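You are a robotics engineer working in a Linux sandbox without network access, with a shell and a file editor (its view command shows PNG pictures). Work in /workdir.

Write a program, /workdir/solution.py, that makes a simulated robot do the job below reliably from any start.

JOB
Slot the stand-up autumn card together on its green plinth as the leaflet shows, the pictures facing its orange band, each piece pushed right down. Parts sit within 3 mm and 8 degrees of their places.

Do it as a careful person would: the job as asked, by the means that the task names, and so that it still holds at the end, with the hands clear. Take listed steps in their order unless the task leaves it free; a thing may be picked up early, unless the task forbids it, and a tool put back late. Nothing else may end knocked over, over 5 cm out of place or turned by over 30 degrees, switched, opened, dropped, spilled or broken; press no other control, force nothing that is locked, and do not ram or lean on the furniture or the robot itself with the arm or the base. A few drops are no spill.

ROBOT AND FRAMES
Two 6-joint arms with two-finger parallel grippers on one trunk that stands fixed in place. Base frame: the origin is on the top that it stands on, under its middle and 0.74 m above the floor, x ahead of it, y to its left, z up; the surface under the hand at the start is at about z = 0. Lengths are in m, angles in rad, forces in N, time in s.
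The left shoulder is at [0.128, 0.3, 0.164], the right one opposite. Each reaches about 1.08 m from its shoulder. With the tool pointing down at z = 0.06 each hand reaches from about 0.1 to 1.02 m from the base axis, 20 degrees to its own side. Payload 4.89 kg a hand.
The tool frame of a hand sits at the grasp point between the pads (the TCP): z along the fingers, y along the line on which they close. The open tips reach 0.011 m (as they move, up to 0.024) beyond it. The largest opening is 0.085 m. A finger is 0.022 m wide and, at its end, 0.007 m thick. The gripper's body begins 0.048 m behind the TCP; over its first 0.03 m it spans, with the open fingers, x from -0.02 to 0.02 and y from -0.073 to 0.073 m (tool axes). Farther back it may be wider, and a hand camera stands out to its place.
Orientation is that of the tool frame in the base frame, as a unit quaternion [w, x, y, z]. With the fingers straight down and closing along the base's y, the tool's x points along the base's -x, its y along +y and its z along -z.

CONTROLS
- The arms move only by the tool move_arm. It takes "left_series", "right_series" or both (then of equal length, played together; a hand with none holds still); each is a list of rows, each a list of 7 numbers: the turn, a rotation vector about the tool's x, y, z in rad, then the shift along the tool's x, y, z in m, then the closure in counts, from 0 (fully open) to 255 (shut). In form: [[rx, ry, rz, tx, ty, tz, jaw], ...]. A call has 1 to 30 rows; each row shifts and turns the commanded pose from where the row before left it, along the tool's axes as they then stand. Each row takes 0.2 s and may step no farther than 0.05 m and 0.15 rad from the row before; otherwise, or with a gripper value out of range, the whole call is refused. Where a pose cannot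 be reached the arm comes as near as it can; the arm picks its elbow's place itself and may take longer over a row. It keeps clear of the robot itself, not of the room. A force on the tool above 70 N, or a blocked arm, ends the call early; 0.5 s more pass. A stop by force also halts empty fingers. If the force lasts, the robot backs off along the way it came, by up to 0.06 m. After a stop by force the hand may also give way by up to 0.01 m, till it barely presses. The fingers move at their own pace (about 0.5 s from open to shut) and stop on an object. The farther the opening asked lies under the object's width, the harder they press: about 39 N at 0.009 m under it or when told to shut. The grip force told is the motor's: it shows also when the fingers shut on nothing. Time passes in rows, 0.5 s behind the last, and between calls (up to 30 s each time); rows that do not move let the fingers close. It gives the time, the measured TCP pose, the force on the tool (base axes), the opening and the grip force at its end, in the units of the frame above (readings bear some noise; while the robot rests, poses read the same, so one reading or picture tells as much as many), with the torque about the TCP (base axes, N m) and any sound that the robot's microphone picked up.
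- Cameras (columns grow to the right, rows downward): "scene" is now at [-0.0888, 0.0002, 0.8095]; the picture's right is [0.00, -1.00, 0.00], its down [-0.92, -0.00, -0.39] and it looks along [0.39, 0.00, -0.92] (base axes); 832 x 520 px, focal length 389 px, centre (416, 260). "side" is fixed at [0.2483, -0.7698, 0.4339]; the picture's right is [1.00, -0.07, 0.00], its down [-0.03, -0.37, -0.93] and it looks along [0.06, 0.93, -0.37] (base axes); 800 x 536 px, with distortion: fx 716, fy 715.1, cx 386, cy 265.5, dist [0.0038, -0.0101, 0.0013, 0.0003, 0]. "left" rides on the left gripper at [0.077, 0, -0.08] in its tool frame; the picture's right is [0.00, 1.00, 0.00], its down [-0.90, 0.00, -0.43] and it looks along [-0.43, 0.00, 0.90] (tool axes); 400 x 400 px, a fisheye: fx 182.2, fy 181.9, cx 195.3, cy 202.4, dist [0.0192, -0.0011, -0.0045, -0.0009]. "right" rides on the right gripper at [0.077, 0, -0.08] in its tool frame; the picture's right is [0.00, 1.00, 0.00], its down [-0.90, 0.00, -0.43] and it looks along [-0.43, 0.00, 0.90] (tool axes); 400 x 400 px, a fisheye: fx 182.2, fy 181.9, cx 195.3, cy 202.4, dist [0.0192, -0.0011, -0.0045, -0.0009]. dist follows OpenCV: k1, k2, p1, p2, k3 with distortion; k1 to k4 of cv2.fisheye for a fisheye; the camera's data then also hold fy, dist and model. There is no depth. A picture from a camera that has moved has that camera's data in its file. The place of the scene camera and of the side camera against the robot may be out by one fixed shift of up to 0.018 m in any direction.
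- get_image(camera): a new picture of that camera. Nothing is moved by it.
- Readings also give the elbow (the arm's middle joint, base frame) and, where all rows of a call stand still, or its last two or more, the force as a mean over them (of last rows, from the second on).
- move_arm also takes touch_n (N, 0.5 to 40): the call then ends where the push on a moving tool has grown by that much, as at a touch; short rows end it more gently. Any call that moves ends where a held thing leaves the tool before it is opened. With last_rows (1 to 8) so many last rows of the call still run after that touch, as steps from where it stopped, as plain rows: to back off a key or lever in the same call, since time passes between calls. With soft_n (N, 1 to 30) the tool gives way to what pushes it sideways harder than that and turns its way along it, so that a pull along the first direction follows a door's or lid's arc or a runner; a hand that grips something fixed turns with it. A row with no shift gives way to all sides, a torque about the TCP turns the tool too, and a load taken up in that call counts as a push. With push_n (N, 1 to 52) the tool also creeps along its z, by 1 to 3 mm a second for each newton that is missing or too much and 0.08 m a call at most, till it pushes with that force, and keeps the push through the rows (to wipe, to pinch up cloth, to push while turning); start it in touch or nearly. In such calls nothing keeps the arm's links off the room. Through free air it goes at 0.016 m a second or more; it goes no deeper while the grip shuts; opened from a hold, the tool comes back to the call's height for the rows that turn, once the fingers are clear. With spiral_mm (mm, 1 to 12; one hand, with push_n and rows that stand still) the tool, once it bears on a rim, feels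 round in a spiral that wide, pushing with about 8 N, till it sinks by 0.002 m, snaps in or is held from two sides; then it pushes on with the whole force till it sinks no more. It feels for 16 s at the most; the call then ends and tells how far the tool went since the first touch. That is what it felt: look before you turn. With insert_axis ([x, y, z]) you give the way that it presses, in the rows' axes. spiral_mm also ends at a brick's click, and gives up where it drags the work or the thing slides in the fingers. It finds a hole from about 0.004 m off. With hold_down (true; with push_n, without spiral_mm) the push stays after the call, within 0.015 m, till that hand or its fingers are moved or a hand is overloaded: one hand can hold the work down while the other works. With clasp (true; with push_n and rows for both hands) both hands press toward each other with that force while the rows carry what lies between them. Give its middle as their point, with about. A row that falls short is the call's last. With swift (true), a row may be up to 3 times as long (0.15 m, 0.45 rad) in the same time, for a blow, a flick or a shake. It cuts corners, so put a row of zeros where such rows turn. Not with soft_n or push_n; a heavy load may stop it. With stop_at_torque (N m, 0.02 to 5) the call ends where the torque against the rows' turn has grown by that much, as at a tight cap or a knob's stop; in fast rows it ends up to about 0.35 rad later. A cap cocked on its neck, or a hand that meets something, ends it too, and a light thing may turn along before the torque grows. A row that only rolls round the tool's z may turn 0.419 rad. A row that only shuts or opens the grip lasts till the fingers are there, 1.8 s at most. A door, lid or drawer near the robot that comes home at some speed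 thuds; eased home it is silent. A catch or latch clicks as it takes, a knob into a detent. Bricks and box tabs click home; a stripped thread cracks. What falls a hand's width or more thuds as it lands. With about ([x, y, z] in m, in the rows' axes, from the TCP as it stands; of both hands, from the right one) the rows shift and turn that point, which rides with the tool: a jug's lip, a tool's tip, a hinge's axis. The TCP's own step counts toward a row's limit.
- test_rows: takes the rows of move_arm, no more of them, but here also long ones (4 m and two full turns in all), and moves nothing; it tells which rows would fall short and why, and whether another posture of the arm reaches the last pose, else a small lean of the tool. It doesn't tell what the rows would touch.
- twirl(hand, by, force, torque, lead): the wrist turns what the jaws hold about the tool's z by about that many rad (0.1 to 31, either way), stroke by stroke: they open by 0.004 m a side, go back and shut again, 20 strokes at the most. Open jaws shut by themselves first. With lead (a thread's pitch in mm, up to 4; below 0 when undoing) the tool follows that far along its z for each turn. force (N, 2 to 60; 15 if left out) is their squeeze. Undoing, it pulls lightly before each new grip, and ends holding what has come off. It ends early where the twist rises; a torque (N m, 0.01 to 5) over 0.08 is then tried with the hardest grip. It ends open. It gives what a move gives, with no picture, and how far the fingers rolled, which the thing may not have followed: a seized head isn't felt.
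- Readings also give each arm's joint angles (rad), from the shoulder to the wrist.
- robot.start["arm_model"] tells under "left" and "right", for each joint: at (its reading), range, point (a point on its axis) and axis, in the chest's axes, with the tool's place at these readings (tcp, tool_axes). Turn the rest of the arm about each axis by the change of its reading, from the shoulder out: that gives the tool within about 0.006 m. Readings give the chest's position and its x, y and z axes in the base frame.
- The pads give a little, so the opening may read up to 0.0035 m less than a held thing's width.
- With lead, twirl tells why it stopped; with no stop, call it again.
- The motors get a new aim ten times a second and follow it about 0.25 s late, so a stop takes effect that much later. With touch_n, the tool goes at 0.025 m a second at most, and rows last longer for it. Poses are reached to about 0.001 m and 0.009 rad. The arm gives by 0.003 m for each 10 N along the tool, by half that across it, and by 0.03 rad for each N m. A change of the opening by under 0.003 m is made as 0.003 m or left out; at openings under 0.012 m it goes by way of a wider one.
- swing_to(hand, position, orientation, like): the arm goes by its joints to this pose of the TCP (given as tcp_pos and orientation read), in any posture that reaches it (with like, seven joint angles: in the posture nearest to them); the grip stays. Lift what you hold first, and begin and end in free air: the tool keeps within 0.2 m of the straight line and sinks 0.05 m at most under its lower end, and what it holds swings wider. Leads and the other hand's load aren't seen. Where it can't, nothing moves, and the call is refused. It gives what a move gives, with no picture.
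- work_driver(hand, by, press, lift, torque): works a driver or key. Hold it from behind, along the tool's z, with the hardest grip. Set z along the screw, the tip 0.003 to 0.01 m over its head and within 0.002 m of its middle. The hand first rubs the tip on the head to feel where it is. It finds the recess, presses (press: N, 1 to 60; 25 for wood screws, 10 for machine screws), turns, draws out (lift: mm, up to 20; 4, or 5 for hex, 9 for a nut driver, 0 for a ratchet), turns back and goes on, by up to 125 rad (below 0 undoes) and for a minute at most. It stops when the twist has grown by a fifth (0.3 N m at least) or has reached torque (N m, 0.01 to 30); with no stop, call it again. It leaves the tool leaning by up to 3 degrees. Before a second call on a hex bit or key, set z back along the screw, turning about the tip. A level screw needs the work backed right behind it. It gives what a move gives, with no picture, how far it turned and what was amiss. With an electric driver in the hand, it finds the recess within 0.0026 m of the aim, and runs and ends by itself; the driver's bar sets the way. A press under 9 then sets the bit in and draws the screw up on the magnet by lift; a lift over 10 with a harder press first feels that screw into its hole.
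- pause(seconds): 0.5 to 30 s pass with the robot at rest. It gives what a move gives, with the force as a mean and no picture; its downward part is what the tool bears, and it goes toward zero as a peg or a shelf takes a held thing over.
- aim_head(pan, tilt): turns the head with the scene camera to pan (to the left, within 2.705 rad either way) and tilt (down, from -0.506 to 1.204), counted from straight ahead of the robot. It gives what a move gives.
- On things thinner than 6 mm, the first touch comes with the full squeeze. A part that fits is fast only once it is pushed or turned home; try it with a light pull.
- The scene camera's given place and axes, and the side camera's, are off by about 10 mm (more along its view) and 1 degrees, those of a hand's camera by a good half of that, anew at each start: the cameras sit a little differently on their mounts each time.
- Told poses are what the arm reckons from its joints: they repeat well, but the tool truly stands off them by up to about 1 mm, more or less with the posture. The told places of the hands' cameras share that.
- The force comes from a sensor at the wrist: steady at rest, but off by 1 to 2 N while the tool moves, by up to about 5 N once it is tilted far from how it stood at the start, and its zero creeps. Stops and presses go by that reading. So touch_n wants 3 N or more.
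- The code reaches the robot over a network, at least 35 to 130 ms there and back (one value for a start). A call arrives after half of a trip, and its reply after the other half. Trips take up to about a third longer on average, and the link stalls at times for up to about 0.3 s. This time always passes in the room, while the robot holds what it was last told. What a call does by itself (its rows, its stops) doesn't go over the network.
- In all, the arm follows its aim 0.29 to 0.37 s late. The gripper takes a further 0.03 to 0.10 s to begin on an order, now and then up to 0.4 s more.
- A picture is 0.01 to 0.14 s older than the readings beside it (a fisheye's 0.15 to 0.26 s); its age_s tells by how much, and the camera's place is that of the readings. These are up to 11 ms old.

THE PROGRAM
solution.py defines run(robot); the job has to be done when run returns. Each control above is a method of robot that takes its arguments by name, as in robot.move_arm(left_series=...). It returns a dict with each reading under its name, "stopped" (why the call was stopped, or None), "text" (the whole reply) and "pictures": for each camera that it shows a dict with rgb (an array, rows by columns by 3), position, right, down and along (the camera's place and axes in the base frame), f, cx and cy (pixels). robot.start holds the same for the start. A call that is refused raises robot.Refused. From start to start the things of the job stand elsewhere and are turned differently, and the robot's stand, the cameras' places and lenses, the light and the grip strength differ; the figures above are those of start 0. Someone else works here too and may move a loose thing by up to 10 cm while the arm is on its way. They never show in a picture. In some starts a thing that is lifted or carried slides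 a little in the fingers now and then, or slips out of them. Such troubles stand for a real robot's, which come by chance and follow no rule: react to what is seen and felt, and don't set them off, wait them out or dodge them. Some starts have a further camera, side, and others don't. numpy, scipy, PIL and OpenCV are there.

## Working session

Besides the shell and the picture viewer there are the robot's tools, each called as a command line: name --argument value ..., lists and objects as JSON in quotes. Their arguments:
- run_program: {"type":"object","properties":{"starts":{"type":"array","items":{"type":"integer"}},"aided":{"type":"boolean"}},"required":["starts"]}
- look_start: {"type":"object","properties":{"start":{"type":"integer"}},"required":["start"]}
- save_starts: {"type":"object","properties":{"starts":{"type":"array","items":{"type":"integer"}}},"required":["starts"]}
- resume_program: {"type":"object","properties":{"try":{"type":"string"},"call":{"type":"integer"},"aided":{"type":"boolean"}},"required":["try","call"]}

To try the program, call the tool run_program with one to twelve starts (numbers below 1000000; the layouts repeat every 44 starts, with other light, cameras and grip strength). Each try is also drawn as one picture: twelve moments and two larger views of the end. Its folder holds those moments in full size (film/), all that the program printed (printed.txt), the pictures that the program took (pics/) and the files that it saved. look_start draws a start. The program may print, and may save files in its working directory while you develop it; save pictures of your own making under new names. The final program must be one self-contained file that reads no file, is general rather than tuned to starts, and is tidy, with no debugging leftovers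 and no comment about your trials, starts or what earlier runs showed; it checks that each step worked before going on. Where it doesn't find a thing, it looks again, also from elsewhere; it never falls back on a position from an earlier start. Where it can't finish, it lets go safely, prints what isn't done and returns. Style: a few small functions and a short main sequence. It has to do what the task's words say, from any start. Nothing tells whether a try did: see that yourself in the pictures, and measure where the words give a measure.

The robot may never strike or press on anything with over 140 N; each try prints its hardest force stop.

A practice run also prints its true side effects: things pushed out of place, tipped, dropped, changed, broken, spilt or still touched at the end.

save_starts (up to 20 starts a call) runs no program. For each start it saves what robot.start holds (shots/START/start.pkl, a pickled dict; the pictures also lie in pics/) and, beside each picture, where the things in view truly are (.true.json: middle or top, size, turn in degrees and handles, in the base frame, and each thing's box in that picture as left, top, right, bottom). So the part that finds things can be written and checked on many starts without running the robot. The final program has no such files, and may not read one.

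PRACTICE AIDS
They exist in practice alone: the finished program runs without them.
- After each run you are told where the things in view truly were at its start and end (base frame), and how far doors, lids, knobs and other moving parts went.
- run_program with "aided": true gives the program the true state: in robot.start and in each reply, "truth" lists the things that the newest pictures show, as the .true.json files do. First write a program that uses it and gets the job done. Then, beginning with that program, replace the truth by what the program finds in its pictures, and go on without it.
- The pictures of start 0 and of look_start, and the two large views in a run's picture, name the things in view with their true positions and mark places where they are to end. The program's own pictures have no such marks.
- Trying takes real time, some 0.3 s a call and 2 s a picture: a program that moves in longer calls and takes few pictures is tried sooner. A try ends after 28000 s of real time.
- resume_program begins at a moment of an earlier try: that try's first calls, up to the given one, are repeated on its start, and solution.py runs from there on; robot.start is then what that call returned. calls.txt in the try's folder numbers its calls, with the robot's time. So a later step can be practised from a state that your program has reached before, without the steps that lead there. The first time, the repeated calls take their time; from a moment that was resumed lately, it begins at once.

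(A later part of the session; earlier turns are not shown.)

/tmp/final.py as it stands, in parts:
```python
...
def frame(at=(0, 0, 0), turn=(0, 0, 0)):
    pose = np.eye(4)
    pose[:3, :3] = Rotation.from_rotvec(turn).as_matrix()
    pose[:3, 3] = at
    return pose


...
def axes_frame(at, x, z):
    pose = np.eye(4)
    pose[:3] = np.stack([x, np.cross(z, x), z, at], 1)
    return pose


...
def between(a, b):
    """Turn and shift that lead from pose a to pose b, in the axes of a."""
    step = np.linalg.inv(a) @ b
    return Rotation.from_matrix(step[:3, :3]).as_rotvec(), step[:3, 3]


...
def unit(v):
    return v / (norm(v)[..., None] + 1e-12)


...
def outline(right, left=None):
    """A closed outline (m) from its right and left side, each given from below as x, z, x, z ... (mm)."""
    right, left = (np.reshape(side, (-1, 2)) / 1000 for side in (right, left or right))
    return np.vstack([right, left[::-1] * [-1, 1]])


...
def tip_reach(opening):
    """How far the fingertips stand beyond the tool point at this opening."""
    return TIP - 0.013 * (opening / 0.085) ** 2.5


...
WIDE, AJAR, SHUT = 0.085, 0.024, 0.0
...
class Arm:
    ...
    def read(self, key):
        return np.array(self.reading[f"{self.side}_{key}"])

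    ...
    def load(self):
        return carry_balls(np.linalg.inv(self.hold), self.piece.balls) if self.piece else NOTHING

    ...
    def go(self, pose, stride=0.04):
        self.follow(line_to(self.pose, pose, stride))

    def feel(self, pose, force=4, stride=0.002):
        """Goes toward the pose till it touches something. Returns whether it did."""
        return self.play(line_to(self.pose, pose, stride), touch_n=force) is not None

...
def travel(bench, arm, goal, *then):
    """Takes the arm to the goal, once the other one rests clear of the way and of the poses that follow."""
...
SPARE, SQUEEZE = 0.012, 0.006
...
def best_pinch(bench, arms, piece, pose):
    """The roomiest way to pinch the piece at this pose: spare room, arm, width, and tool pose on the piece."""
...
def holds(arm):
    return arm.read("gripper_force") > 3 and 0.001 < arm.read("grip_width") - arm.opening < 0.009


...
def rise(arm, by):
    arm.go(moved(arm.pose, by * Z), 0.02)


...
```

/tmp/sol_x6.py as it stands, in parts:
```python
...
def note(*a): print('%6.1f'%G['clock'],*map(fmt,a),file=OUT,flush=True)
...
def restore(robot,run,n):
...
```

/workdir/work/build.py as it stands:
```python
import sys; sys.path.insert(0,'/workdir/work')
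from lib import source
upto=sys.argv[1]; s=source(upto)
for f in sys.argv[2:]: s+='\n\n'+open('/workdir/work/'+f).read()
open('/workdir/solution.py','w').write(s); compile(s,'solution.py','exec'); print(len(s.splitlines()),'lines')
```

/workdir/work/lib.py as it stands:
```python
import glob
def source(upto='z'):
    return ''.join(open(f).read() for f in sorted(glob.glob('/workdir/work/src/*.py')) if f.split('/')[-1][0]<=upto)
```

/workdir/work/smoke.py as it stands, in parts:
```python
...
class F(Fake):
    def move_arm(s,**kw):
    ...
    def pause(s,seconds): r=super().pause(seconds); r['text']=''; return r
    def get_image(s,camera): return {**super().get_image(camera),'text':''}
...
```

run_program --starts '[18,26,29,36,38,39,40,41,42,43]' --aided true

```text
start 18: the program ran to its end; ended at 1086 s after 644 calls; force stops 0; side effects: none; picture: runs/028_start18/film.png
truly, at the start (base frame, m): green slotted plinth middle [0.334, 0.469, 0.007], turned 159.0 degrees; yellow birch leaf cut-out middle [0.308, 0.257, 0.046], turned -89.0 degrees; red maple leaf cut-out middle [0.197, 0.662, 0.044], turned -61.0 degrees; green beech leaf cut-out middle [0.309, 0.182, 0.047], turned -89.0 degrees; acorn cut-out middle [0.168, 0.255, 0.029], turned -89.0 degrees; acorn cut-out middle [0.239, 0.18, 0.029], turned -89.0 degrees; pumpkin cut-out middle [0.154, 0.741, 0.031], turned -61.0 degrees; toadstool cut-out middle [0.238, 0.256, 0.031], turned -89.0 degrees; woodgrain backdrop middle [0.334, 0.788, 0.053], turned -61.0 degrees; tree panel middle [0.256, 0.808, 0.063], turned -61.0 degrees; tree panel middle [0.304, 0.721, 0.063], turned -61.0 degrees; greeting banner middle [0.229, 0.73, 0.02], turned -61.0 degrees; blue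 beech mask middle [0.44, 0.034, 0.016], turned -80.0 degrees; blue birch mask middle [0.446, 0.082, 0.016], turned -65.0 degrees; blue maple mask middle [0.442, -0.014, 0.016], turned -110.0 degrees; blue large acorn mask middle [0.388, 0.062, 0.016], turned -105.0 degrees
truly, at the end (base frame, m): green slotted plinth middle [0.366, 0.47, 0.007], turned 160.0 degrees; yellow birch leaf cut-out middle [0.421, 0.46, 0.045], turned 160.0 degrees; red maple leaf cut-out middle [0.369, 0.479, 0.043], turned 160.0 degrees; green beech leaf cut-out middle [0.317, 0.496, 0.046], turned 160.0 degrees; acorn cut-out middle [0.45, 0.489, 0.028], turned 160.0 degrees; acorn cut-out middle [0.314, 0.538, 0.028], turned 160.0 degrees; pumpkin cut-out middle [0.407, 0.505, 0.03], turned 160.0 degrees; toadstool cut-out middle [0.357, 0.523, 0.03], turned 160.0 degrees; woodgrain backdrop middle [0.351, 0.429, 0.052], turned 160.0 degrees; tree panel middle [0.277, 0.461, 0.072], turned -110.0 degrees; tree panel middle [0.428, 0.407, 0.072], turned -110.0 degrees; greeting banner middle [0.359, 0.452, 0.119], turned 160.0 degrees; woodgrain stamp bar middle [0.31, -0.33, 0.036], turned -90.0 degrees; stamp rest middle [0.31, -0.33, 0.01], turned -90.0 degrees; leaflet middle [0.585, 0.525, 0.133], turned -88.0 degrees; peg board middle [0.295, -0.455, 0.01], turned -90.0 degrees
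the left arm did not arrive: stopped in row 2 (left hand): the held thing left the tool; the commanded pose is now the measured one
the left arm did not arrive: stopped in row 2 (left hand): the held thing left the tool; the commanded pose is now the measured one
The card stands on its plinth.

start 26: the program ran to its end; ended at 690 s after 430 calls; force stops 0; side effects: none; picture: runs/028_start26/film.png
truly, at the start (base frame, m): green slotted plinth middle [0.187, -0.051, 0.007], turned -62.0 degrees; yellow birch leaf cut-out middle [0.325, -0.241, 0.046], turned -86.0 degrees; red maple leaf cut-out middle [0.143, 0.174, 0.044], turned -92.0 degrees; green beech leaf cut-out middle [0.331, -0.317, 0.047], turned -86.0 degrees; acorn cut-out middle [0.186, -0.251, 0.029], turned -86.0 degrees; acorn cut-out middle [0.261, -0.322, 0.029], turned -86.0 degrees; pumpkin cut-out middle [0.146, 0.264, 0.031], turned -92.0 degrees; toadstool cut-out middle [0.256, -0.246, 0.031], turned -86.0 degrees; woodgrain backdrop middle [0.324, 0.214, 0.053], turned -92.0 degrees; tree panel middle [0.268, 0.271, 0.063], turned -92.0 degrees; tree panel middle [0.265, 0.171, 0.063], turned -92.0 degrees; greeting banner middle [0.204, 0.217, 0.02], turned -92.0 degrees; leaflet middle [0.511, -0.101, 0.133], turned -100.0 degrees; small slotted holder middle [0.258, -0.282, 0.008], turned -86.0 degrees; blue birch mask middle [0.396, -0.418, 0.016], turned -65.0 degrees; blue large acorn mask middle [0.338, -0.438, 0.016], turned -105.0 degrees
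truly, at the end (base frame, m): green slotted plinth middle [0.226, -0.053, 0.007], turned -62.0 degrees; yellow birch leaf cut-out middle [0.191, -0.008, 0.045], turned -62.0 degrees; red maple leaf cut-out middle [0.217, -0.058, 0.043], turned -62.0 degrees; green beech leaf cut-out middle [0.242, -0.106, 0.046], turned -62.0 degrees; acorn cut-out middle [0.218, -0.138, 0.028], turned -62.0 degrees; acorn cut-out middle [0.15, -0.011, 0.028], turned -62.0 degrees; pumpkin cut-out middle [0.172, -0.052, 0.03], turned -62.0 degrees; toadstool cut-out middle [0.196, -0.098, 0.03], turned -62.0 degrees; woodgrain backdrop middle [0.264, -0.033, 0.052], turned -62.0 degrees; tree panel middle [0.297, -0.106, 0.072], turned 27.0 degrees; tree panel middle [0.221, 0.034, 0.072], turned 27.0 degrees; greeting banner middle [0.242, -0.044, 0.119], turned -62.0 degrees; blue birch mask middle [0.396, -0.418, 0.016], turned -65.0 degrees; blue large acorn mask middle [0.338, -0.438, 0.016], turned -105.0 degrees; blue beech mask middle [0.39, -0.466, 0.016], turned -80.0 degrees; black mask tile middle [0.37, -0.47, 0.004], turned -90.0 degrees
The card stands on its plinth.

start 29: the program ran to its end; ended at 1136 s after 638 calls; force stops 0; side effects: none; picture: runs/028_start29/film.png
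truly, at the start (base frame, m): green slotted plinth middle [0.337, -0.058, 0.007], turned -169.0 degrees; yellow birch leaf cut-out middle [0.361, -0.244, 0.046], turned -88.0 degrees; red maple leaf cut-out middle [0.102, 0.19, 0.044], turned -92.0 degrees; green beech leaf cut-out middle [0.363, -0.32, 0.047], turned -88.0 degrees; acorn cut-out middle [0.221, -0.249, 0.029], turned -88.0 degrees; acorn cut-out middle [0.293, -0.322, 0.029], turned -88.0 degrees; pumpkin cut-out middle [0.105, 0.28, 0.031], turned -92.0 degrees; toadstool cut-out middle [0.291, -0.247, 0.031], turned -88.0 degrees; woodgrain backdrop middle [0.283, 0.229, 0.053], turned -92.0 degrees; tree panel middle [0.227, 0.286, 0.063], turned -92.0 degrees; tree panel middle [0.224, 0.186, 0.063], turned -92.0 degrees; greeting banner middle [0.163, 0.233, 0.02], turned -92.0 degrees; leaflet middle [0.584, -0.037, 0.133], turned -90.0 degrees; blue birch mask middle [0.446, -0.418, 0.016], turned -65.0 degrees; small slotted holder middle [0.292, -0.282, 0.008], turned -88.0 degrees; blue large acorn mask middle [0.388, -0.438, 0.016], turned -105.0 degrees
truly, at the end (base frame, m): green slotted plinth middle [0.335, -0.057, 0.007], turned -169.0 degrees; yellow birch leaf cut-out middle [0.387, -0.036, 0.045], turned -169.0 degrees; red maple leaf cut-out middle [0.332, -0.047, 0.043], turned -169.0 degrees; green beech leaf cut-out middle [0.279, -0.057, 0.046], turned -169.0 degrees; acorn cut-out middle [0.396, 0.003, 0.028], turned -169.0 degrees; acorn cut-out middle [0.255, -0.025, 0.028], turned -169.0 degrees; pumpkin cut-out middle [0.351, -0.006, 0.03], turned -169.0 degrees; toadstool cut-out middle [0.299, -0.016, 0.03], turned -169.0 degrees; woodgrain backdrop middle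 [0.342, -0.099, 0.052], turned -169.0 degrees; tree panel middle [0.262, -0.109, 0.072], turned -79.0 degrees; tree panel middle [0.42, -0.079, 0.072], turned -79.0 degrees; greeting banner middle [0.338, -0.076, 0.119], turned -169.0 degrees; blue large acorn mask middle [0.388, -0.438, 0.016], turned -105.0 degrees; blue birch mask middle [0.446, -0.418, 0.016], turned -65.0 degrees; blue beech mask middle [0.44, -0.466, 0.016], turned -80.0 degrees; small slotted holder middle [0.291, -0.282, 0.008], turned -88.0 degrees
the right arm did not arrive: stopped in row 5 (right hand): the held thing left the tool; the commanded pose is now the measured one
the right arm did not arrive: stopped in row 3 (right hand): the held thing left the tool; the commanded pose is now the measured one
The card stands on its plinth.

start 36: the program ran to its end; ended at 1735 s after 961 calls; force stops 0; side effects: none; picture: runs/028_start36/film.png
truly, at the start (base frame, m): green slotted plinth middle [0.331, -0.059, 0.007], turned 16.0 degrees; yellow birch leaf cut-out middle [0.352, -0.302, 0.046], turned -95.0 degrees; red maple leaf cut-out middle [0.239, 0.172, 0.044], turned -98.0 degrees; green beech leaf cut-out middle [0.345, -0.377, 0.047], turned -95.0 degrees; acorn cut-out middle [0.212, -0.289, 0.029], turned -95.0 degrees; acorn cut-out middle [0.275, -0.371, 0.029], turned -95.0 degrees; pumpkin cut-out middle [0.252, 0.261, 0.031], turned -98.0 degrees; toadstool cut-out middle [0.282, -0.295, 0.031], turned -95.0 degrees; woodgrain backdrop middle [0.423, 0.191, 0.053], turned -98.0 degrees; tree panel middle [0.374, 0.254, 0.063], turned -98.0 degrees; tree panel middle [0.36, 0.155, 0.063], turned -98.0 degrees; greeting banner middle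 [0.305, 0.208, 0.02], turned -98.0 degrees; leaflet middle [0.595, -0.034, 0.133], turned -84.0 degrees; large slotted holder middle [0.334, 0.204, 0.008], turned -98.0 degrees; blue birch mask middle [0.446, -0.468, 0.016], turned -65.0 degrees
truly, at the end (base frame, m): green slotted plinth middle [0.336, -0.054, 0.007], turned 16.0 degrees; yellow birch leaf cut-out middle [0.285, -0.078, 0.045], turned 16.0 degrees; red maple leaf cut-out middle [0.339, -0.063, 0.043], turned 16.0 degrees; green beech leaf cut-out middle [0.392, -0.051, 0.046], turned 16.0 degrees; acorn cut-out middle [0.28, -0.118, 0.028], turned 16.0 degrees; acorn cut-out middle [0.418, -0.079, 0.028], turned 16.0 degrees; pumpkin cut-out middle [0.324, -0.106, 0.03], turned 16.0 degrees; toadstool cut-out middle [0.374, -0.092, 0.03], turned 16.0 degrees; woodgrain backdrop middle [0.324, -0.012, 0.052], turned 16.0 degrees; tree panel middle [0.249, -0.039, 0.072], turned 106.0 degrees; tree panel middle [0.403, 0.004, 0.072], turned 107.0 degrees; greeting banner middle [0.331, -0.035, 0.119], turned 16.0 degrees; small slotted holder middle [0.279, -0.331, 0.008], turned -95.0 degrees; blue large acorn mask middle [0.388, -0.488, 0.016], turned -105.0 degrees; blue birch mask middle [0.446, -0.468, 0.016], turned -65.0 degrees; large slotted holder middle [0.334, 0.204, 0.008], turned -98.0 degrees
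the right arm did not arrive: stopped in row 5 (right hand): the held thing left the tool; the commanded pose is now the measured one
the left arm did not arrive: stopped in row 16 (left hand): the held thing left the tool; the commanded pose is now the measured one
the right arm did not arrive: stopped in row 12 (right hand): the held thing left the tool; the commanded pose is now the measured one
the left arm did not arrive: stopped in row 2 (left hand): the held thing left the tool; the commanded pose is now the measured one
The card stands on its plinth.

start 38: the program ran to its end; ended at 793 s after 445 calls; force stops 0; side effects: none; picture: runs/028_start38/film.png
truly, at the start (base frame, m): green slotted plinth middle [0.261, 0.08, 0.007], turned 156.0 degrees; yellow birch leaf cut-out middle [0.296, -0.177, 0.046], turned -116.0 degrees; red maple leaf cut-out middle [0.254, 0.273, 0.044], turned -87.0 degrees; green beech leaf cut-out middle [0.263, -0.245, 0.047], turned -116.0 degrees; acorn cut-out middle [0.17, -0.116, 0.029], turned -116.0 degrees; acorn cut-out middle [0.2, -0.215, 0.029], turned -116.0 degrees; pumpkin cut-out middle [0.249, 0.363, 0.031], turned -87.0 degrees; toadstool cut-out middle [0.233, -0.147, 0.031], turned -116.0 degrees; woodgrain backdrop middle [0.431, 0.327, 0.053], turned -87.0 degrees; tree panel middle [0.37, 0.38, 0.063], turned -87.0 degrees; tree panel middle [0.375, 0.28, 0.063], turned -87.0 degrees; greeting banner middle [0.311, 0.321, 0.02], turned -87.0 degrees; leaflet middle [0.55, -0.037, 0.133], turned -92.0 degrees; large slotted holder middle [0.341, 0.323, 0.008], turned -87.0 degrees; folded yellow t-shirt middle [0.307, 0.785, 0.031], turned -89.0 degrees; folded yellow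 t-shirt middle [0.31, 0.789, 0.01], turned -91.0 degrees
truly, at the end (base frame, m): green slotted plinth middle [0.262, 0.082, 0.007], turned 156.0 degrees; yellow birch leaf cut-out middle [0.315, 0.067, 0.045], turned 156.0 degrees; red maple leaf cut-out middle [0.265, 0.089, 0.043], turned 156.0 degrees; green beech leaf cut-out middle [0.215, 0.111, 0.046], turned 156.0 degrees; acorn cut-out middle [0.346, 0.097, 0.028], turned 155.0 degrees; acorn cut-out middle [0.214, 0.154, 0.028], turned 156.0 degrees; pumpkin cut-out middle [0.304, 0.115, 0.03], turned 156.0 degrees; toadstool cut-out middle [0.256, 0.136, 0.03], turned 156.0 degrees; woodgrain backdrop middle [0.245, 0.043, 0.052], turned 156.0 degrees; tree panel middle [0.173, 0.079, 0.072], turned -114.0 degrees; tree panel middle [0.32, 0.015, 0.072], turned -114.0 degrees; greeting banner middle [0.254, 0.065, 0.119], turned 156.0 degrees; blue large acorn mask middle [0.388, -0.338, 0.016], turned -105.0 degrees; blue small acorn mask middle [0.386, -0.398, 0.016], turned -80.0 degrees; blue beech mask middle [0.44, -0.366, 0.016], turned -80.0 degrees; large slotted holder middle [0.341, 0.323, 0.008], turned -87.0 degrees
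The card stands on its plinth.

start 39: the program ran to its end; ended at 663 s after 408 calls; force stops 0; side effects: none; picture: runs/028_start39/film.png
truly, at the start (base frame, m): green slotted plinth middle [0.317, -0.046, 0.007], turned 165.0 degrees; yellow birch leaf cut-out middle [0.43, -0.253, 0.046], turned -100.0 degrees; red maple leaf cut-out middle [0.181, 0.17, 0.044], turned -80.0 degrees; green beech leaf cut-out middle [0.417, -0.328, 0.047], turned -100.0 degrees; acorn cut-out middle [0.292, -0.229, 0.029], turned -100.0 degrees; acorn cut-out middle [0.348, -0.316, 0.029], turned -100.0 degrees; pumpkin cut-out middle [0.166, 0.259, 0.031], turned -80.0 degrees; toadstool cut-out middle [0.361, -0.241, 0.031], turned -100.0 degrees; woodgrain backdrop middle [0.351, 0.245, 0.053], turned -80.0 degrees; tree panel middle [0.284, 0.29, 0.063], turned -80.0 degrees; tree panel middle [0.301, 0.191, 0.063], turned -80.0 degrees; greeting banner middle [0.232, 0.225, 0.02], turned -80.0 degrees; leaflet middle [0.591, -0.026, 0.133], turned -90.0 degrees; large slotted holder middle [0.262, 0.23, 0.008], turned -80.0 degrees; small slotted holder middle [0.355, -0.277, 0.008], turned -100.0 degrees; blue birch mask middle [0.446, -0.418, 0.016], turned -65.0 degrees
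truly, at the end (base frame, m): green slotted plinth middle [0.316, -0.046, 0.007], turned 165.0 degrees; yellow birch leaf cut-out middle [0.372, -0.05, 0.045], turned 165.0 degrees; red maple leaf cut-out middle [0.319, -0.036, 0.043], turned 164.0 degrees; green beech leaf cut-out middle [0.267, -0.022, 0.046], turned 165.0 degrees; acorn cut-out middle [0.259, 0.018, 0.028], turned 165.0 degrees; acorn cut-out middle [0.399, -0.019, 0.028], turned 165.0 degrees; pumpkin cut-out middle [0.354, -0.007, 0.03], turned 165.0 degrees; toadstool cut-out middle [0.303, 0.007, 0.03], turned 165.0 degrees; woodgrain backdrop middle [0.305, -0.087, 0.052], turned 165.0 degrees; tree panel middle [0.229, -0.061, 0.072], turned -105.0 degrees; tree panel middle [0.383, -0.103, 0.072], turned -106.0 degrees; greeting banner middle [0.311, -0.064, 0.119], turned 165.0 degrees; blue large acorn mask middle [0.388, -0.438, 0.016], turned -105.0 degrees; blue birch mask middle [0.446, -0.418, 0.016], turned -65.0 degrees; small slotted holder middle [0.353, -0.276, 0.008], turned -100.0 degrees; blue beech mask middle [0.44, -0.466, 0.016], turned -80.0 degrees
The card stands on its plinth.

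start 40: the program ran to its end; ended at 715 s after 407 calls; force stops 0; side effects: none; picture: runs/028_start40/film.png
truly, at the start (base frame, m): green slotted plinth middle [0.335, -0.021, 0.007], turned -5.0 degrees; yellow birch leaf cut-out middle [0.447, -0.204, 0.046], turned -92.0 degrees; red maple leaf cut-out middle [0.183, 0.228, 0.044], turned -110.0 degrees; green beech leaf cut-out middle [0.445, -0.28, 0.047], turned -92.0 degrees; acorn cut-out middle [0.308, -0.2, 0.029], turned -92.0 degrees; acorn cut-out middle [0.376, -0.278, 0.029], turned -92.0 degrees; pumpkin cut-out middle [0.214, 0.312, 0.031], turned -110.0 degrees; toadstool cut-out middle [0.378, -0.202, 0.031], turned -92.0 degrees; woodgrain backdrop middle [0.368, 0.207, 0.053], turned -110.0 degrees; tree panel middle [0.332, 0.28, 0.063], turned -110.0 degrees; tree panel middle [0.298, 0.186, 0.063], turned -110.0 degrees; greeting banner middle [0.255, 0.249, 0.02], turned -110.0 degrees; leaflet middle [0.607, -0.112, 0.133], turned -93.0 degrees; small slotted holder middle [0.377, -0.238, 0.008], turned -92.0 degrees; blue birch mask middle [0.446, -0.418, 0.016], turned -65.0 degrees
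truly, at the end (base frame, m): green slotted plinth middle [0.339, -0.021, 0.007], turned -4.0 degrees; yellow birch leaf cut-out middle [0.284, -0.027, 0.045], turned -4.0 degrees; red maple leaf cut-out middle [0.339, -0.031, 0.043], turned -5.0 degrees; green beech leaf cut-out middle [0.393, -0.035, 0.046], turned -5.0 degrees; acorn cut-out middle [0.408, -0.074, 0.028], turned -5.0 degrees; acorn cut-out middle [0.264, -0.062, 0.028], turned -4.0 degrees; pumpkin cut-out middle [0.31, -0.066, 0.03], turned -5.0 degrees; toadstool cut-out middle [0.362, -0.07, 0.03], turned -4.0 degrees; woodgrain backdrop middle [0.343, 0.022, 0.052], turned -4.0 degrees; tree panel middle [0.423, 0.01, 0.072], turned 86.0 degrees; tree panel middle [0.263, 0.023, 0.072], turned 86.0 degrees; greeting banner middle [0.341, -0.002, 0.119], turned -4.0 degrees; blue large acorn mask middle [0.388, -0.438, 0.016], turned -105.0 degrees; blue birch mask middle [0.446, -0.418, 0.016], turned -65.0 degrees; blue beech mask middle [0.44, -0.466, 0.016], turned -80.0 degrees; small slotted holder middle [0.375, -0.238, 0.008], turned -92.0 degrees
The card stands on its plinth.

start 41: the program ran to its end; ended at 1822 s after 931 calls; force stops 0; side effects: none; picture: runs/028_start41/film.png
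truly, at the start (base frame, m): green slotted plinth middle [0.265, -0.036, 0.007], turned -50.0 degrees; yellow birch leaf cut-out middle [0.367, -0.247, 0.046], turned -90.0 degrees; red maple leaf cut-out middle [0.218, 0.214, 0.044], turned -90.0 degrees; green beech leaf cut-out middle [0.366, -0.323, 0.047], turned -90.0 degrees; acorn cut-out middle [0.227, -0.246, 0.029], turned -90.0 degrees; acorn cut-out middle [0.296, -0.323, 0.029], turned -90.0 degrees; pumpkin cut-out middle [0.218, 0.304, 0.031], turned -90.0 degrees; toadstool cut-out middle [0.297, -0.247, 0.031], turned -90.0 degrees; woodgrain backdrop middle [0.398, 0.26, 0.053], turned -90.0 degrees; tree panel middle [0.34, 0.315, 0.063], turned -90.0 degrees; tree panel middle [0.34, 0.215, 0.063], turned -90.0 degrees; greeting banner middle [0.278, 0.259, 0.02], turned -90.0 degrees; leaflet middle [0.556, 0.041, 0.133], turned -96.0 degrees; small slotted holder middle [0.297, -0.283, 0.008], turned -90.0 degrees; blue birch mask middle [0.446, -0.418, 0.016], turned -65.0 degrees; large slotted holder middle [0.308, 0.259, 0.008], turned -90.0 degrees
truly, at the end (base frame, m): green slotted plinth middle [0.266, -0.038, 0.007], turned -50.0 degrees; yellow birch leaf cut-out middle [0.222, -0.004, 0.045], turned -50.0 degrees; red maple leaf cut-out middle [0.259, -0.045, 0.043], turned -50.0 degrees; green beech leaf cut-out middle [0.294, -0.086, 0.046], turned -50.0 degrees; acorn cut-out middle [0.276, -0.123, 0.028], turned -50.0 degrees; acorn cut-out middle [0.184, -0.013, 0.028], turned -51.0 degrees; pumpkin cut-out middle [0.213, -0.048, 0.03], turned -50.0 degrees; toadstool cut-out middle [0.247, -0.088, 0.03], turned -50.0 degrees; woodgrain backdrop middle [0.299, -0.011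, 0.052], turned -50.0 degrees; tree panel middle [0.405, 0.318, 0.017], turned -83.0 degrees; tree panel middle [0.244, 0.046, 0.072], turned 40.0 degrees; greeting banner middle [0.278, 0.259, 0.02], turned -90.0 degrees; blue large acorn mask middle [0.388, -0.438, 0.016], turned -105.0 degrees; blue birch mask middle [0.446, -0.418, 0.016], turned -65.0 degrees; small slotted holder middle [0.296, -0.283, 0.008], turned -91.0 degrees; blue beech mask middle [0.44, -0.466, 0.016], turned -80.0 degrees
the left arm did not arrive: stopped in row 5 (left hand): the held thing left the tool; the commanded pose is now the measured one
the left arm did not arrive: stopped in row 4 (left hand): the held thing left the tool; the commanded pose is now the measured one
the left arm did not arrive: stopped in row 3 (left hand): the held thing left the tool; the commanded pose is now the measured one
the left arm did not arrive: stopped in row 4 (left hand): the held thing left the tool; the commanded pose is now the measured one
the left arm did not arrive: stopped in row 4 (left hand): the held thing left the tool; the commanded pose is now the measured one
the left arm did not arrive: stopped in row 4 (left hand): the held thing left the tool; the commanded pose is now the measured one
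the left arm did not arrive: stopped in row 4 (left hand): the held thing left the tool; the commanded pose is now the measured one
the left arm did not arrive: stopped in row 4 (left hand): the held thing left the tool; the commanded pose is now the measured one
Not fitted: tree, banner.

start 42: the program ran to its end; ended at 749 s after 456 calls; force stops 0; side effects: none; picture: runs/028_start42/film.png
truly, at the start (base frame, m): green slotted plinth middle [0.237, -0.044, 0.007], turned -67.0 degrees; yellow birch leaf cut-out middle [0.373, -0.236, 0.046], turned -83.0 degrees; red maple leaf cut-out middle [0.224, 0.226, 0.044], turned -106.0 degrees; green beech leaf cut-out middle [0.382, -0.312, 0.047], turned -83.0 degrees; acorn cut-out middle [0.234, -0.252, 0.029], turned -83.0 degrees; acorn cut-out middle [0.312, -0.32, 0.029], turned -83.0 degrees; pumpkin cut-out middle [0.249, 0.313, 0.031], turned -106.0 degrees; toadstool cut-out middle [0.304, -0.244, 0.031], turned -83.0 degrees; woodgrain backdrop middle [0.41, 0.22, 0.053], turned -106.0 degrees; tree panel middle [0.369, 0.289, 0.063], turned -106.0 degrees; tree panel middle [0.342, 0.193, 0.063], turned -106.0 degrees; greeting banner middle [0.294, 0.253, 0.02], turned -106.0 degrees; leaflet middle [0.595, -0.03, 0.133], turned -95.0 degrees; blue birch mask middle [0.446, -0.418, 0.016], turned -65.0 degrees; small slotted holder middle [0.308, -0.28, 0.008], turned -83.0 degrees; blue beech mask middle [0.44, -0.466, 0.016], turned -80.0 degrees
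truly, at the end (base frame, m): green slotted plinth middle [0.237, -0.045, 0.007], turned -67.0 degrees; yellow birch leaf cut-out middle [0.206, 0.003, 0.045], turned -68.0 degrees; red maple leaf cut-out middle [0.228, -0.049, 0.043], turned -67.0 degrees; green beech leaf cut-out middle [0.249, -0.098, 0.046], turned -67.0 degrees; acorn cut-out middle [0.165, 0.004, 0.028], turned -67.0 degrees; acorn cut-out middle [0.222, -0.13, 0.028], turned -67.0 degrees; pumpkin cut-out middle [0.184, -0.039, 0.03], turned -67.0 degrees; toadstool cut-out middle [0.204, -0.088, 0.03], turned -67.0 degrees; woodgrain backdrop middle [0.277, -0.028, 0.052], turned -67.0 degrees; tree panel middle [0.303, -0.104, 0.072], turned 23.0 degrees; tree panel middle [0.24, 0.043, 0.072], turned 23.0 degrees; greeting banner middle [0.255, -0.038, 0.119], turned -67.0 degrees; blue large acorn mask middle [0.388, -0.438, 0.016], turned -105.0 degrees; blue birch mask middle [0.446, -0.418, 0.016], turned -65.0 degrees; small slotted holder middle [0.307, -0.28, 0.008], turned -83.0 degrees; blue beech mask middle [0.44, -0.466, 0.016], turned -80.0 degrees
the right arm did not arrive: stopped in row 2 (right hand): the held thing left the tool; the commanded pose is now the measured one
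The card stands on its plinth.

start 43: the program ran to its end; ended at 643 s after 389 calls; force stops 0; side effects: none; picture: runs/028_start43/film.png
truly, at the start (base frame, m): green slotted plinth middle [0.196, -0.067, 0.007], turned 1.0 degrees; yellow birch leaf cut-out middle [0.352, -0.258, 0.046], turned -92.0 degrees; red maple leaf cut-out middle [0.268, 0.153, 0.044], turned -67.0 degrees; green beech leaf cut-out middle [0.35, -0.334, 0.047], turned -92.0 degrees; acorn cut-out middle [0.212, -0.254, 0.029], turned -92.0 degrees; acorn cut-out middle [0.28, -0.332, 0.029], turned -92.0 degrees; pumpkin cut-out middle [0.233, 0.236, 0.031], turned -67.0 degrees; toadstool cut-out middle [0.282, -0.256, 0.031], turned -92.0 degrees; woodgrain backdrop middle [0.417, 0.265, 0.053], turned -67.0 degrees; tree panel middle [0.342, 0.293, 0.063], turned -67.0 degrees; tree panel middle [0.381, 0.201, 0.063], turned -67.0 degrees; greeting banner middle [0.306, 0.218, 0.02], turned -67.0 degrees; leaflet middle [0.603, -0.043, 0.133], turned -92.0 degrees; large slotted holder middle [0.334, 0.23, 0.008], turned -67.0 degrees; blue birch mask middle [0.446, -0.418, 0.016], turned -65.0 degrees; blue beech mask middle [0.44, -0.466, 0.016], turned -80.0 degrees
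truly, at the end (base frame, m): green slotted plinth middle [0.196, -0.066, 0.007], turned 0.0 degrees; yellow birch leaf cut-out middle [0.14, -0.079, 0.045], turned 0.0 degrees; red maple leaf cut-out middle [0.196, -0.076, 0.043], turned 0.0 degrees; green beech leaf cut-out middle [0.251, -0.076, 0.046], turned 0.0 degrees; acorn cut-out middle [0.124, -0.114, 0.028], turned 0.0 degrees; acorn cut-out middle [0.268, -0.113, 0.028], turned 0.0 degrees; pumpkin cut-out middle [0.17, -0.113, 0.03], turned 0.0 degrees; toadstool cut-out middle [0.222, -0.114, 0.03], turned 0.0 degrees; woodgrain backdrop middle [0.196, -0.023, 0.052], turned 0.0 degrees; tree panel middle [0.116, -0.029, 0.072], turned 91.0 degrees; tree panel middle [0.276, -0.028, 0.072], turned 91.0 degrees; greeting banner middle [0.197, -0.047, 0.119], turned 0.0 degrees; blue large acorn mask middle [0.388, -0.438, 0.016], turned -105.0 degrees; blue birch mask middle [0.446, -0.418, 0.016], turned -65.0 degrees; blue beech mask middle [0.44, -0.466, 0.016], turned -80.0 degrees; small slotted holder middle [0.28, -0.292, 0.008], turned -92.0 degrees
The card stands on its plinth.
```

```bash
cd /workdir/runs; for d in 028_*; do echo "== $d"; grep -E "FOUND|TROUB|END|back|again|PINCH|pinch|DRAG|passed|place|Trace|Error|SLIDE" $d/notes.txt | sed 's/stopped in row.*left the tool.*/LEFT TOOL/' | cut -c1-110; done
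```

```text
== 028_start18
 174.5 SLIDE 5.00 [40.  0.  0.]
 349.8 TROUBLE 188 the left arm did not arrive: LEFT TOOL
 450.9   back pumpkin large holder 20.03 2.92 55
 658.6 PLAN backdrop left 5.00 0.00
 668.5   shows backdrop 77.70
 687.7 HELD backdrop d=[-0.4  0.   0.2] yaw+0 tilt0 z[0.044, 0.14]
 693.4   lower backdrop -0.20
 706.1 OFF backdrop d=[ 0.2 -0.4  0.5] yaw-1 tilt0 z[0.004, 0.099]
 765.7   again tree 80.69 61.62
 784.9   again tree 79.66 61.69
 853.4 OFF backdrop d=[ 0.2 -2.   0.5] yaw+0 tilt0 z[0.004, 0.099]
 886.8 TROUBLE 522 the left arm did not arrive: LEFT TOOL
 913.7 OFF backdrop d=[-0.2 -0.5  0.5] yaw-0 tilt0 z[0.004, 0.099]
 939.3 OFF backdrop d=[-1.2 -1.1  0.5] yaw+0 tilt0 z[0.004, 0.099]
 951.3   check backdrop 72.14 18.48
 965.9 OFF backdrop d=[-0.  -0.4  0.5] yaw-0 tilt0 z[0.004, 0.099]
 976.1   back banner large holder 82.04 9.82 164
1063.9 OFF backdrop d=[-0.9 -1.2  0.5] yaw+0 tilt0 z[0.004, 0.099]
1074.4   check backdrop 32.88 24.16
1085.4 OFF backdrop d=[-0.4 -0.5  0.5] yaw-0 tilt0 z[0.004, 0.099]
1085.4 END 644 11
== 028_start26
 151.8 SLIDE 5.00 [40.  0.  0.]
 310.1   again pumpkin 14.08 0.52
 458.6 PLAN backdrop left 5.00 0.00
 472.6   shows backdrop 59.31
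 485.1 HELD backdrop d=[1.2 0.1 0. ] yaw-0 tilt0 z[0.044, 0.139]
 490.4   lower backdrop 0.20
 496.6 OFF backdrop d=[ 0.7 -2.6  0.5] yaw+0 tilt3 z[0.004, 0.099]
 518.3 OFF backdrop d=[ 0.7 -0.8  0.5] yaw+0 tilt3 z[0.004, 0.099]
 542.2 OFF backdrop d=[0.7 1.3 0.5] yaw+0 tilt0 z[0.004, 0.099]
 626.3 OFF backdrop d=[1.1 0.7 0.5] yaw+0 tilt0 z[0.004, 0.099]
 635.2 OFF backdrop d=[-0.3  1.1  0.5] yaw+0 tilt0 z[0.004, 0.099]
 676.6   check backdrop 36.95 20.79
 690.0 OFF backdrop d=[-1.2 -0.5  0.5] yaw-0 tilt0 z[0.004, 0.099]
 690.0 END 430 11
== 028_start29
 201.9 TROUBLE 114 the right arm did not arrive: LEFT TOOL
 265.1   back acorn plinth -10.23 -12.95 45
 350.4 FOUND acorn 18.29 16.30 [392.3 -26.1  35.8] [89.8  0.6]
 450.2 FOUND acorn 19.73 16.30 [392.4 -26.2  35.2] [89.8  0.7]
 450.2   place table [391.9 -26.2  14. ]
 601.9 TROUBLE 312 the right arm did not arrive: LEFT TOOL
 685.4   back toadstool small holder 33.22 6.66 59
 880.1 PLAN backdrop left 5.00 0.00
 891.7   shows backdrop 65.99
 906.0 HELD backdrop d=[0.1 0.1 0.6] yaw+0 tilt0 z[0.044, 0.14]
 911.9   lower backdrop -0.20
 919.5 OFF backdrop d=[ 0.1 -2.2  0.5] yaw+0 tilt2 z[0.004, 0.099]
 965.6 OFF backdrop d=[-0.6  0.7  0.5] yaw-0 tilt0 z[0.004, 0.099]
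 980.5   again tree 74.19 52.49
1004.4 OFF backdrop d=[-1.6  0.7  0.5] yaw+0 tilt0 z[0.004, 0.099]
1028.2 OFF backdrop d=[-0.3  0.5  0.5] yaw+0 tilt0 z[0.004, 0.099]
1125.0   check backdrop 34.99 21.76
1136.2 END 638 11
== 028_start36
 186.8 TROUBLE 113 the right arm did not arrive: LEFT TOOL
 291.6 FOUND acorn 15.21 16.30 [ 223.1 -273.8   35.8] [89.8  0.4]
 367.4 FOUND acorn 5.32 16.30 [ 358.1 -132.4   23.2] [59.9 93.1]
 444.4 FOUND acorn 3.84 16.30 [ 156.8 -117.2   -6.3] [37.1 86.6]
 519.9 FOUND acorn 9.31 16.30 [ 260.7 -420.2   10.7] [60.  87.9]
 582.2 FOUND acorn 18.47 16.30 [ 223.2 -273.7   35.7] [89.7  0.3]
 582.2   place table [ 223.4 -274.3   15. ]
 778.2 TROUBLE 426 the left arm did not arrive: LEFT TOOL
 803.1 OFF backdrop d=[-3.8  1.   0.5] yaw+0 tilt0 z[0.005, 0.1]
 855.9   back maple plinth -25.60 -25.94 89
 934.2 FOUND maple 47.24 22.46 [322.5 -61.8  15.1] [ 1.8 90.2]
 934.2   place table [325.3 -17.4  15.5]
 934.2 PINCH maple -3.10 right
 934.2 DRAG maple right [30.6 73.9  0. ]
1052.4 FOUND maple 48.85 22.46 [341.1 -22.3  15.9] [ 0.9 90.8]
1052.4   place table [345.   22.1  15.5]
1052.4 PINCH maple 4.84 right
1080.1   pinch depth [ 0.6 -0.2  2.6]
1086.7   pinch 55.65 57.00 23. [-0.2 -2.7 10.2]
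1091.5 TROUBLE 585 the right arm did not arrive: LEFT TOOL
1227.9 FOUND maple 48.92 22.46 [320.8  -1.7  15.9] [ 0.2 89.9]
1227.9   place table [277.3   7.5  15.5]
1227.9 PINCH maple 4.84 right
1248.6   pinch depth [0.1 0.6 3. ]
1254.7   pinch 55.65 57.00 29.1 [-0.3 -5.3 11.1]
1274.7   passed 2.80 [ 0.3 -1.   3.1] [ 0.6 -0.5  1.5] [ 0.2  0.2 -0.8]
1308.0   again maple 51.23 4.97
1370.8 PLAN backdrop left 5.00 0.00
1383.2   shows backdrop 67.05
1390.6 TROUBLE 760 the left arm did not arrive: LEFT TOOL
1486.3   back backdrop large holder 109.93 63.45 233
1486.3 PLAN backdrop left 5.00 0.00
1496.4   shows backdrop 67.49
1511.8 HELD backdrop d=[ 0.3 -0.7  0.2] yaw+0 tilt0 z[0.044, 0.139]
1517.5   lower backdrop -0.10
1526.5 OFF backdrop d=[-0.2  0.1  0.5] yaw+0 tilt0 z[0.004, 0.099]
1606.2 OFF backdrop d=[-1.6  0.3  0.5] yaw+0 tilt0 z[0.004, 0.099]
1673.8 OFF backdrop d=[-0.3  0.5  0.5] yaw+0 tilt0 z[0.004, 0.099]
1682.8 OFF backdrop d=[1.4 2.1 0.5] yaw+0 tilt0 z[0.004, 0.099]
1723.0   check backdrop 36.78 23.90
1735.0 OFF backdrop d=[-2.2 -1.3  0.5] yaw+0 tilt0 z[0.004, 0.099]
1735.0 END 961 11
== 028_start38
 537.7 PLAN backdrop left 5.00 0.00
 550.1   shows backdrop 69.12
 565.4 HELD backdrop d=[ 0.7 -0.2  0.1] yaw+0 tilt0 z[0.044, 0.139]
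 571.1   lower backdrop 0.10
 579.7 OFF backdrop d=[-0.4 -0.7  0.5] yaw-0 tilt0 z[0.004, 0.099]
 670.7 OFF backdrop d=[-0.2  2.1  0.5] yaw-0 tilt1 z[0.004, 0.099]
 718.4 OFF backdrop d=[0.1 0.4 0.5] yaw-0 tilt0 z[0.004, 0.099]
 775.2   check backdrop 30.08 25.40
 792.4 OFF backdrop d=[ 2.5 -0.1  0.5] yaw-0 tilt0 z[0.004, 0.099]
 792.4 END 445 11
== 028_start39
 441.6 PLAN backdrop left 5.00 0.00
 452.2   shows backdrop 68.70
 466.2 HELD backdrop d=[0.5 0.3 0.5] yaw+0 tilt0 z[0.044, 0.139]
 471.6   lower backdrop 0.10
 479.5 OFF backdrop d=[0.4 0.4 0.5] yaw+0 tilt0 z[0.004, 0.099]
 614.5 OFF backdrop d=[-1.3 -1.2  0.5] yaw+0 tilt0 z[0.004, 0.099]
 652.8   check backdrop 24.18 21.79
 662.5 OFF backdrop d=[-1.3 -0.3  0.5] yaw+0 tilt0 z[0.004, 0.099]
 662.5 END 408 11
== 028_start40
 449.7 PLAN backdrop left 5.00 0.00
 463.2   shows backdrop 67.14
 479.7 HELD backdrop d=[ 0.4  0.4 -0.4] yaw+0 tilt0 z[0.045, 0.14]
 484.7   lower backdrop 9.90
 491.2   lower backdrop 0.10
 499.9 OFF backdrop d=[0.3 0.3 0.5] yaw+1 tilt0 z[0.004, 0.099]
 660.1 OFF backdrop d=[1.9 1.  0.5] yaw+1 tilt0 z[0.004, 0.099]
 701.4   check backdrop 31.44 24.53
 714.4 OFF backdrop d=[ 1.1 -1.7  0.5] yaw+1 tilt0 z[0.004, 0.099]
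 714.4 END 407 11
== 028_start41
 405.8 PLAN backdrop left 5.00 0.00
 419.5   shows backdrop 70.93
 433.5 HELD backdrop d=[-0.1  0.3  0.4] yaw-0 tilt0 z[0.044, 0.139]
 439.3   lower backdrop 0.10
 446.2 OFF backdrop d=[-0.1 -3.6  0.5] yaw-0 tilt4 z[0.004, 0.099]
 469.5 OFF backdrop d=[ 0.2 -2.7  0.5] yaw-0 tilt4 z[0.004, 0.099]
 494.7 OFF backdrop d=[ 0.4 -0.6  0.5] yaw-0 tilt1 z[0.004, 0.099]
 503.8 TROUBLE 304 the left arm did not arrive: LEFT TOOL
 546.2 OFF backdrop d=[ 1.4 -0.8  0.5] yaw-0 tilt1 z[0.004, 0.099]
 573.1   check backdrop 85.65 40.05
 589.2 OFF backdrop d=[ 0.7 -3.2  0.5] yaw-0 tilt1 z[0.004, 0.099]
 662.6 FOUND tree 138.15 31.84 [406.2 312.1  17.1] [179.8  90.1]
 662.6   place table [351.6 300.2  16.5]
 662.6 PINCH tree 5.00 left
 689.6   pinch depth [-0.2 -0.2  3. ]
 696.4   pinch 61.00 60.90 18.7 [-1.2 -0.5  9. ]
 697.6 TROUBLE 394 the left arm did not arrive: LEFT TOOL
 722.6 OFF backdrop d=[0.4 0.4 0.5] yaw+0 tilt1 z[0.004, 0.099]
 763.9   check backdrop 83.71 40.47
 775.7 OFF backdrop d=[ 1.  -3.   0.5] yaw-0 tilt1 z[0.004, 0.099]
 849.9 FOUND tree 139.76 31.84 [405.8 312.2  17. ] [179.8  90.1]
 849.9   place table [351.2 300.6  16.5]
 849.9 PINCH tree 5.00 left
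 870.6   pinch depth [-0.   0.5  3.1]
 877.2   pinch 61.00 60.90 16.2 [-0.8 -0.8  9. ]
 878.3 TROUBLE 479 the left arm did not arrive: LEFT TOOL
 901.9 OFF backdrop d=[0.5 0.4 0.5] yaw-0 tilt1 z[0.004, 0.099]
 915.0 OFF backdrop d=[ 1.4 -0.9  0.5] yaw-0 tilt1 z[0.004, 0.099]
 940.9   check backdrop 103.74 38.03
 952.5 OFF backdrop d=[ 1.3 -1.6  0.5] yaw-0 tilt1 z[0.004, 0.099]
1018.8 FOUND tree 126.56 31.84 [405.  312.6  17. ] [179.3  90.2]
1018.8   place table [350.3 301.   16.5]
1018.8 PINCH tree 5.00 left
1044.7   pinch depth [-0.9 -0.1  3.1]
1051.5   pinch 61.00 60.90 16.7 [-1.8 -3.5 12.1]
1052.6 TROUBLE 567 the left arm did not arrive: LEFT TOOL
1077.8 OFF backdrop d=[0.4 0.6 0.5] yaw-0 tilt1 z[0.004, 0.099]
1119.1   check backdrop 101.58 35.74
1131.1 OFF backdrop d=[ 0.9 -1.9  0.5] yaw-0 tilt1 z[0.004, 0.099]
1206.5 FOUND tree 141.29 31.84 [404.5 314.7  17. ] [179.7  89.8]
1206.5   place table [350.1 302.1  16.5]
1206.5 PINCH tree 5.00 left
1229.3   pinch depth [-0.3 -0.7  3.3]
1236.5   pinch 61.00 60.90 18.1 [-1.5  0.1  9.8]
1237.7 TROUBLE 655 the left arm did not arrive: LEFT TOOL
1262.3 OFF backdrop d=[0.5 0.6 0.5] yaw-0 tilt1 z[0.004, 0.099]
1277.5 OFF backdrop d=[ 1.  -1.1  0.5] yaw+0 tilt1 z[0.004, 0.099]
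1303.8   check backdrop 102.71 39.18
1383.0 FOUND tree 140.35 31.84 [403.8 317.8  17.3] [179.6  90.2]
1383.0   place table [349.4 304.9  16.5]
1383.0 PINCH tree 5.00 left
1407.4   pinch depth [-1.   0.3  3. ]
1414.1   pinch 61.00 60.90 19. [-0.7 -0.8  9.7]
1415.3 TROUBLE 739 the left arm did not arrive: LEFT TOOL
1440.5 OFF backdrop d=[0.5 0.4 0.5] yaw-0 tilt1 z[0.004, 0.099]
1482.7   check backdrop 81.20 41.81
1500.3 OFF backdrop d=[ 0.9 -3.3  0.5] yaw-0 tilt1 z[0.004, 0.099]
1583.0 FOUND tree 131.71 31.84 [403.3 318.   17. ] [179.4  90.3]
1583.0   place table [349.  304.8  16.5]
1583.0 PINCH tree 5.00 left
1608.7   pinch depth [ 0.1 -0.   3.3]
1615.2   pinch 61.00 60.90 19. [-2.7 -0.9 12.1]
1616.4 TROUBLE 831 the left arm did not arrive: LEFT TOOL
1641.4 OFF backdrop d=[0.3 0.5 0.5] yaw-0 tilt1 z[0.004, 0.099]
1656.6 OFF backdrop d=[ 1.5 -0.7  0.5] yaw-0 tilt1 z[0.004, 0.099]
1683.0   check backdrop 100.10 42.43
1695.9 OFF backdrop d=[ 1.5 -3.   0.5] yaw-0 tilt1 z[0.004, 0.099]
1775.5 FOUND tree 131.34 31.84 [402.2 321.2  17.2] [179.8  90.1]
1775.5   place table [348.  307.5  16.5]
1775.5 PINCH tree 5.00 left
1800.6   pinch depth [ 0.  -0.3  3.1]
1807.4   pinch 61.00 60.90 16.1 [-2.3 -0.2  9.1]
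1808.6 TROUBLE 921 the left arm did not arrive: LEFT TOOL
1822.0 END 931 9
== 028_start42
 331.4 TROUBLE 203 the right arm did not arrive: LEFT TOOL
 412.0   back birch small holder 42.52 4.93 93
 506.9 PLAN backdrop left 5.00 0.00
 521.8   shows backdrop 77.47
 536.0 HELD backdrop d=[-0.2  0.1  0.6] yaw-0 tilt0 z[0.044, 0.139]
 541.7   lower backdrop -0.10
 548.7 OFF backdrop d=[ 0.3 -0.   0.5] yaw+0 tilt0 z[0.004, 0.099]
 707.9 OFF backdrop d=[-0.4  1.1  0.5] yaw+0 tilt0 z[0.004, 0.099]
 734.6   check backdrop 39.45 22.41
 748.8 OFF backdrop d=[ 0.4 -0.2  0.5] yaw+0 tilt0 z[0.004, 0.099]
 748.8 END 456 11
== 028_start43
 397.6 PLAN backdrop left 5.00 0.00
 409.8   shows backdrop 62.67
 425.0 HELD backdrop d=[-0.8  0.   0.2] yaw+0 tilt0 z[0.044, 0.14]
 430.9   lower backdrop 0.00
 439.0 OFF backdrop d=[-0.  -1.1  0.5] yaw-0 tilt0 z[0.004, 0.099]
 465.4 OFF backdrop d=[-1.2  0.7  0.5] yaw-0 tilt0 z[0.004, 0.099]
 491.4 OFF backdrop d=[-0.4 -0.5  0.5] yaw-0 tilt0 z[0.004, 0.099]
 590.0 OFF backdrop d=[-0.3  1.1  0.5] yaw+0 tilt0 z[0.004, 0.099]
 630.9   check backdrop 38.19 21.97
 643.3 OFF backdrop d=[-0.1  0.   0.5] yaw-1 tilt0 z[0.004, 0.099]
 643.3 END 389 11
```

```bash
cd /workdir/work; grep -E "^(37[0-9]|38[0-9]|39[0-5]) " ../runs/028_start41/calls.txt | tr '\n' ';'; cat > x9.py <<'E'
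def truth_pose(arm,piece,old,quiet=False):
    t=[t for t in arm.robot.get_image(camera=arm.side)['truth'] if piece.name in t['name'] and t['size'][1]<0.005 and t['centre'][1]>0.15]
    if not t: note('   no truth'); return old
    t=t[0]; c=np.insert((piece.outline.min(0)+piece.outline.max(0))/2,1,0)
    x=np.array([np.cos(np.radians(t['yaw'])),np.sin(np.radians(t['yaw'])),0]); x*=np.sign(x@old[:3,0])
    y=np.sign(old[2,1])*Z
    note('   truth',t['centre'],t['yaw'],t['tilt'],t['foot_top_z'])
    return axes_frame([*t['centre'][:2],t['foot_top_z'][0]+0.0015],x,np.cross(x,y))@frame(-c)
def state(arm,tool): return '%.1f>%.1f F%.1f fz%.1f d%.1f'%(arm.opening*1e3,arm.read('grip_width')*1e3,arm.read('gripper_force'),arm.read('contact_force')[2],between(tool,arm.pose)[1][2]*1e3)
def row(arm,dz,n=3):
    arm.reading=arm.robot.move_arm(**{arm.side+'_series':[[0]*5+[dz*(k==0),int(round(255*(1-arm.opening/WIDE)))] for k in range(n)]})
def run(robot):
    robot,b,arm=restore(robot,'028_start41',N0)
    piece=[p for p in b.pieces if p.board is None][0]
    z=unit(np.array([54.6,11.9,0])); pose=axes_frame([0.3516,0.3002,0.0165],np.cross(-Z,z),z)
    arm=b.arms['left']; first=True
    try:
      for squeeze,comp in ((0.006,0),(0.003,0),(0.012,0),(0.006,1),(0.003,1),(0.012,1)):
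        pose=truth_pose(arm,piece,pose); piece.board,piece.place=b.table,pose
        room,arm,width,grip=best_pinch(b,[arm],piece,pose)
        arm.opening,tool=width+SPARE,pose@grip
        if first: travel(b,arm,tool@frame(-0.04*Z),tool)
        else: arm.go(tool@frame(-0.01*Z))
        first=False
        arm.feel(tool@frame(0.006*Z),4,0.003); note('VARIANT',squeeze*1e3,comp,state(arm,tool))
        for o in np.linspace(width+SPARE,width-squeeze,int((SPARE+squeeze)/0.0035)+1)[1:]:
            dz=comp*(tip_reach(max(arm.opening,width))-tip_reach(max(o,width)))*0.8; arm.opening=o
            row(arm,dz,2)
        note('   ',state(arm,tool))
        for k in range(4):
            row(arm,-0.002); note('   ',state(arm,tool))
        truth_pose(arm,piece,pose)
        if holds(arm):
            rise(arm,0.02); robot.pause(seconds=5); row(arm,0); note('   up',state(arm,tool)); truth_pose(arm,piece,pose); arm.go(tool@frame(-0.001*Z),0.005)
        arm.grip(width+SPARE); rise(arm,0.06)
    except Exception: note(traceback.format_exc())
E
python - <<'E'
import pickle
print([l['n'] for l in pickle.load(open('/workdir/runs/028_start41/log.pkl','rb')) if 360<l['n']<400])
E
```

```text
370 637.1 s get_image;371 640.4 s move_arm;372 641.3 s move_arm;373 642.4 s pause;374 642.4 s get_image;375 644.1 s move_arm;376 647.2 s move_arm;377 648.8 s move_arm;378 649.9 s pause;379 650.0 s get_image;380 651.7 s move_arm;381 658.5 s move_arm;382 660.0 s move_arm;383 661.6 s move_arm;384 662.6 s pause;385 662.7 s get_image;386 684.6 s move_arm;387 685.6 s move_arm;388 689.6 s move_arm;389 691.0 s move_arm;390 692.3 s move_arm;391 693.7 s move_arm;392 695.0 s move_arm;393 696.4 s move_arm;394 697.6 s move_arm;395 698.6 s pause;[362, 366, 370, 374, 379, 385]
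```

```bash
cd /workdir/work; sed -i 's/N0/385/' x9.py; python build.py z spy.py x9.py
```

```text
1855 lines
```

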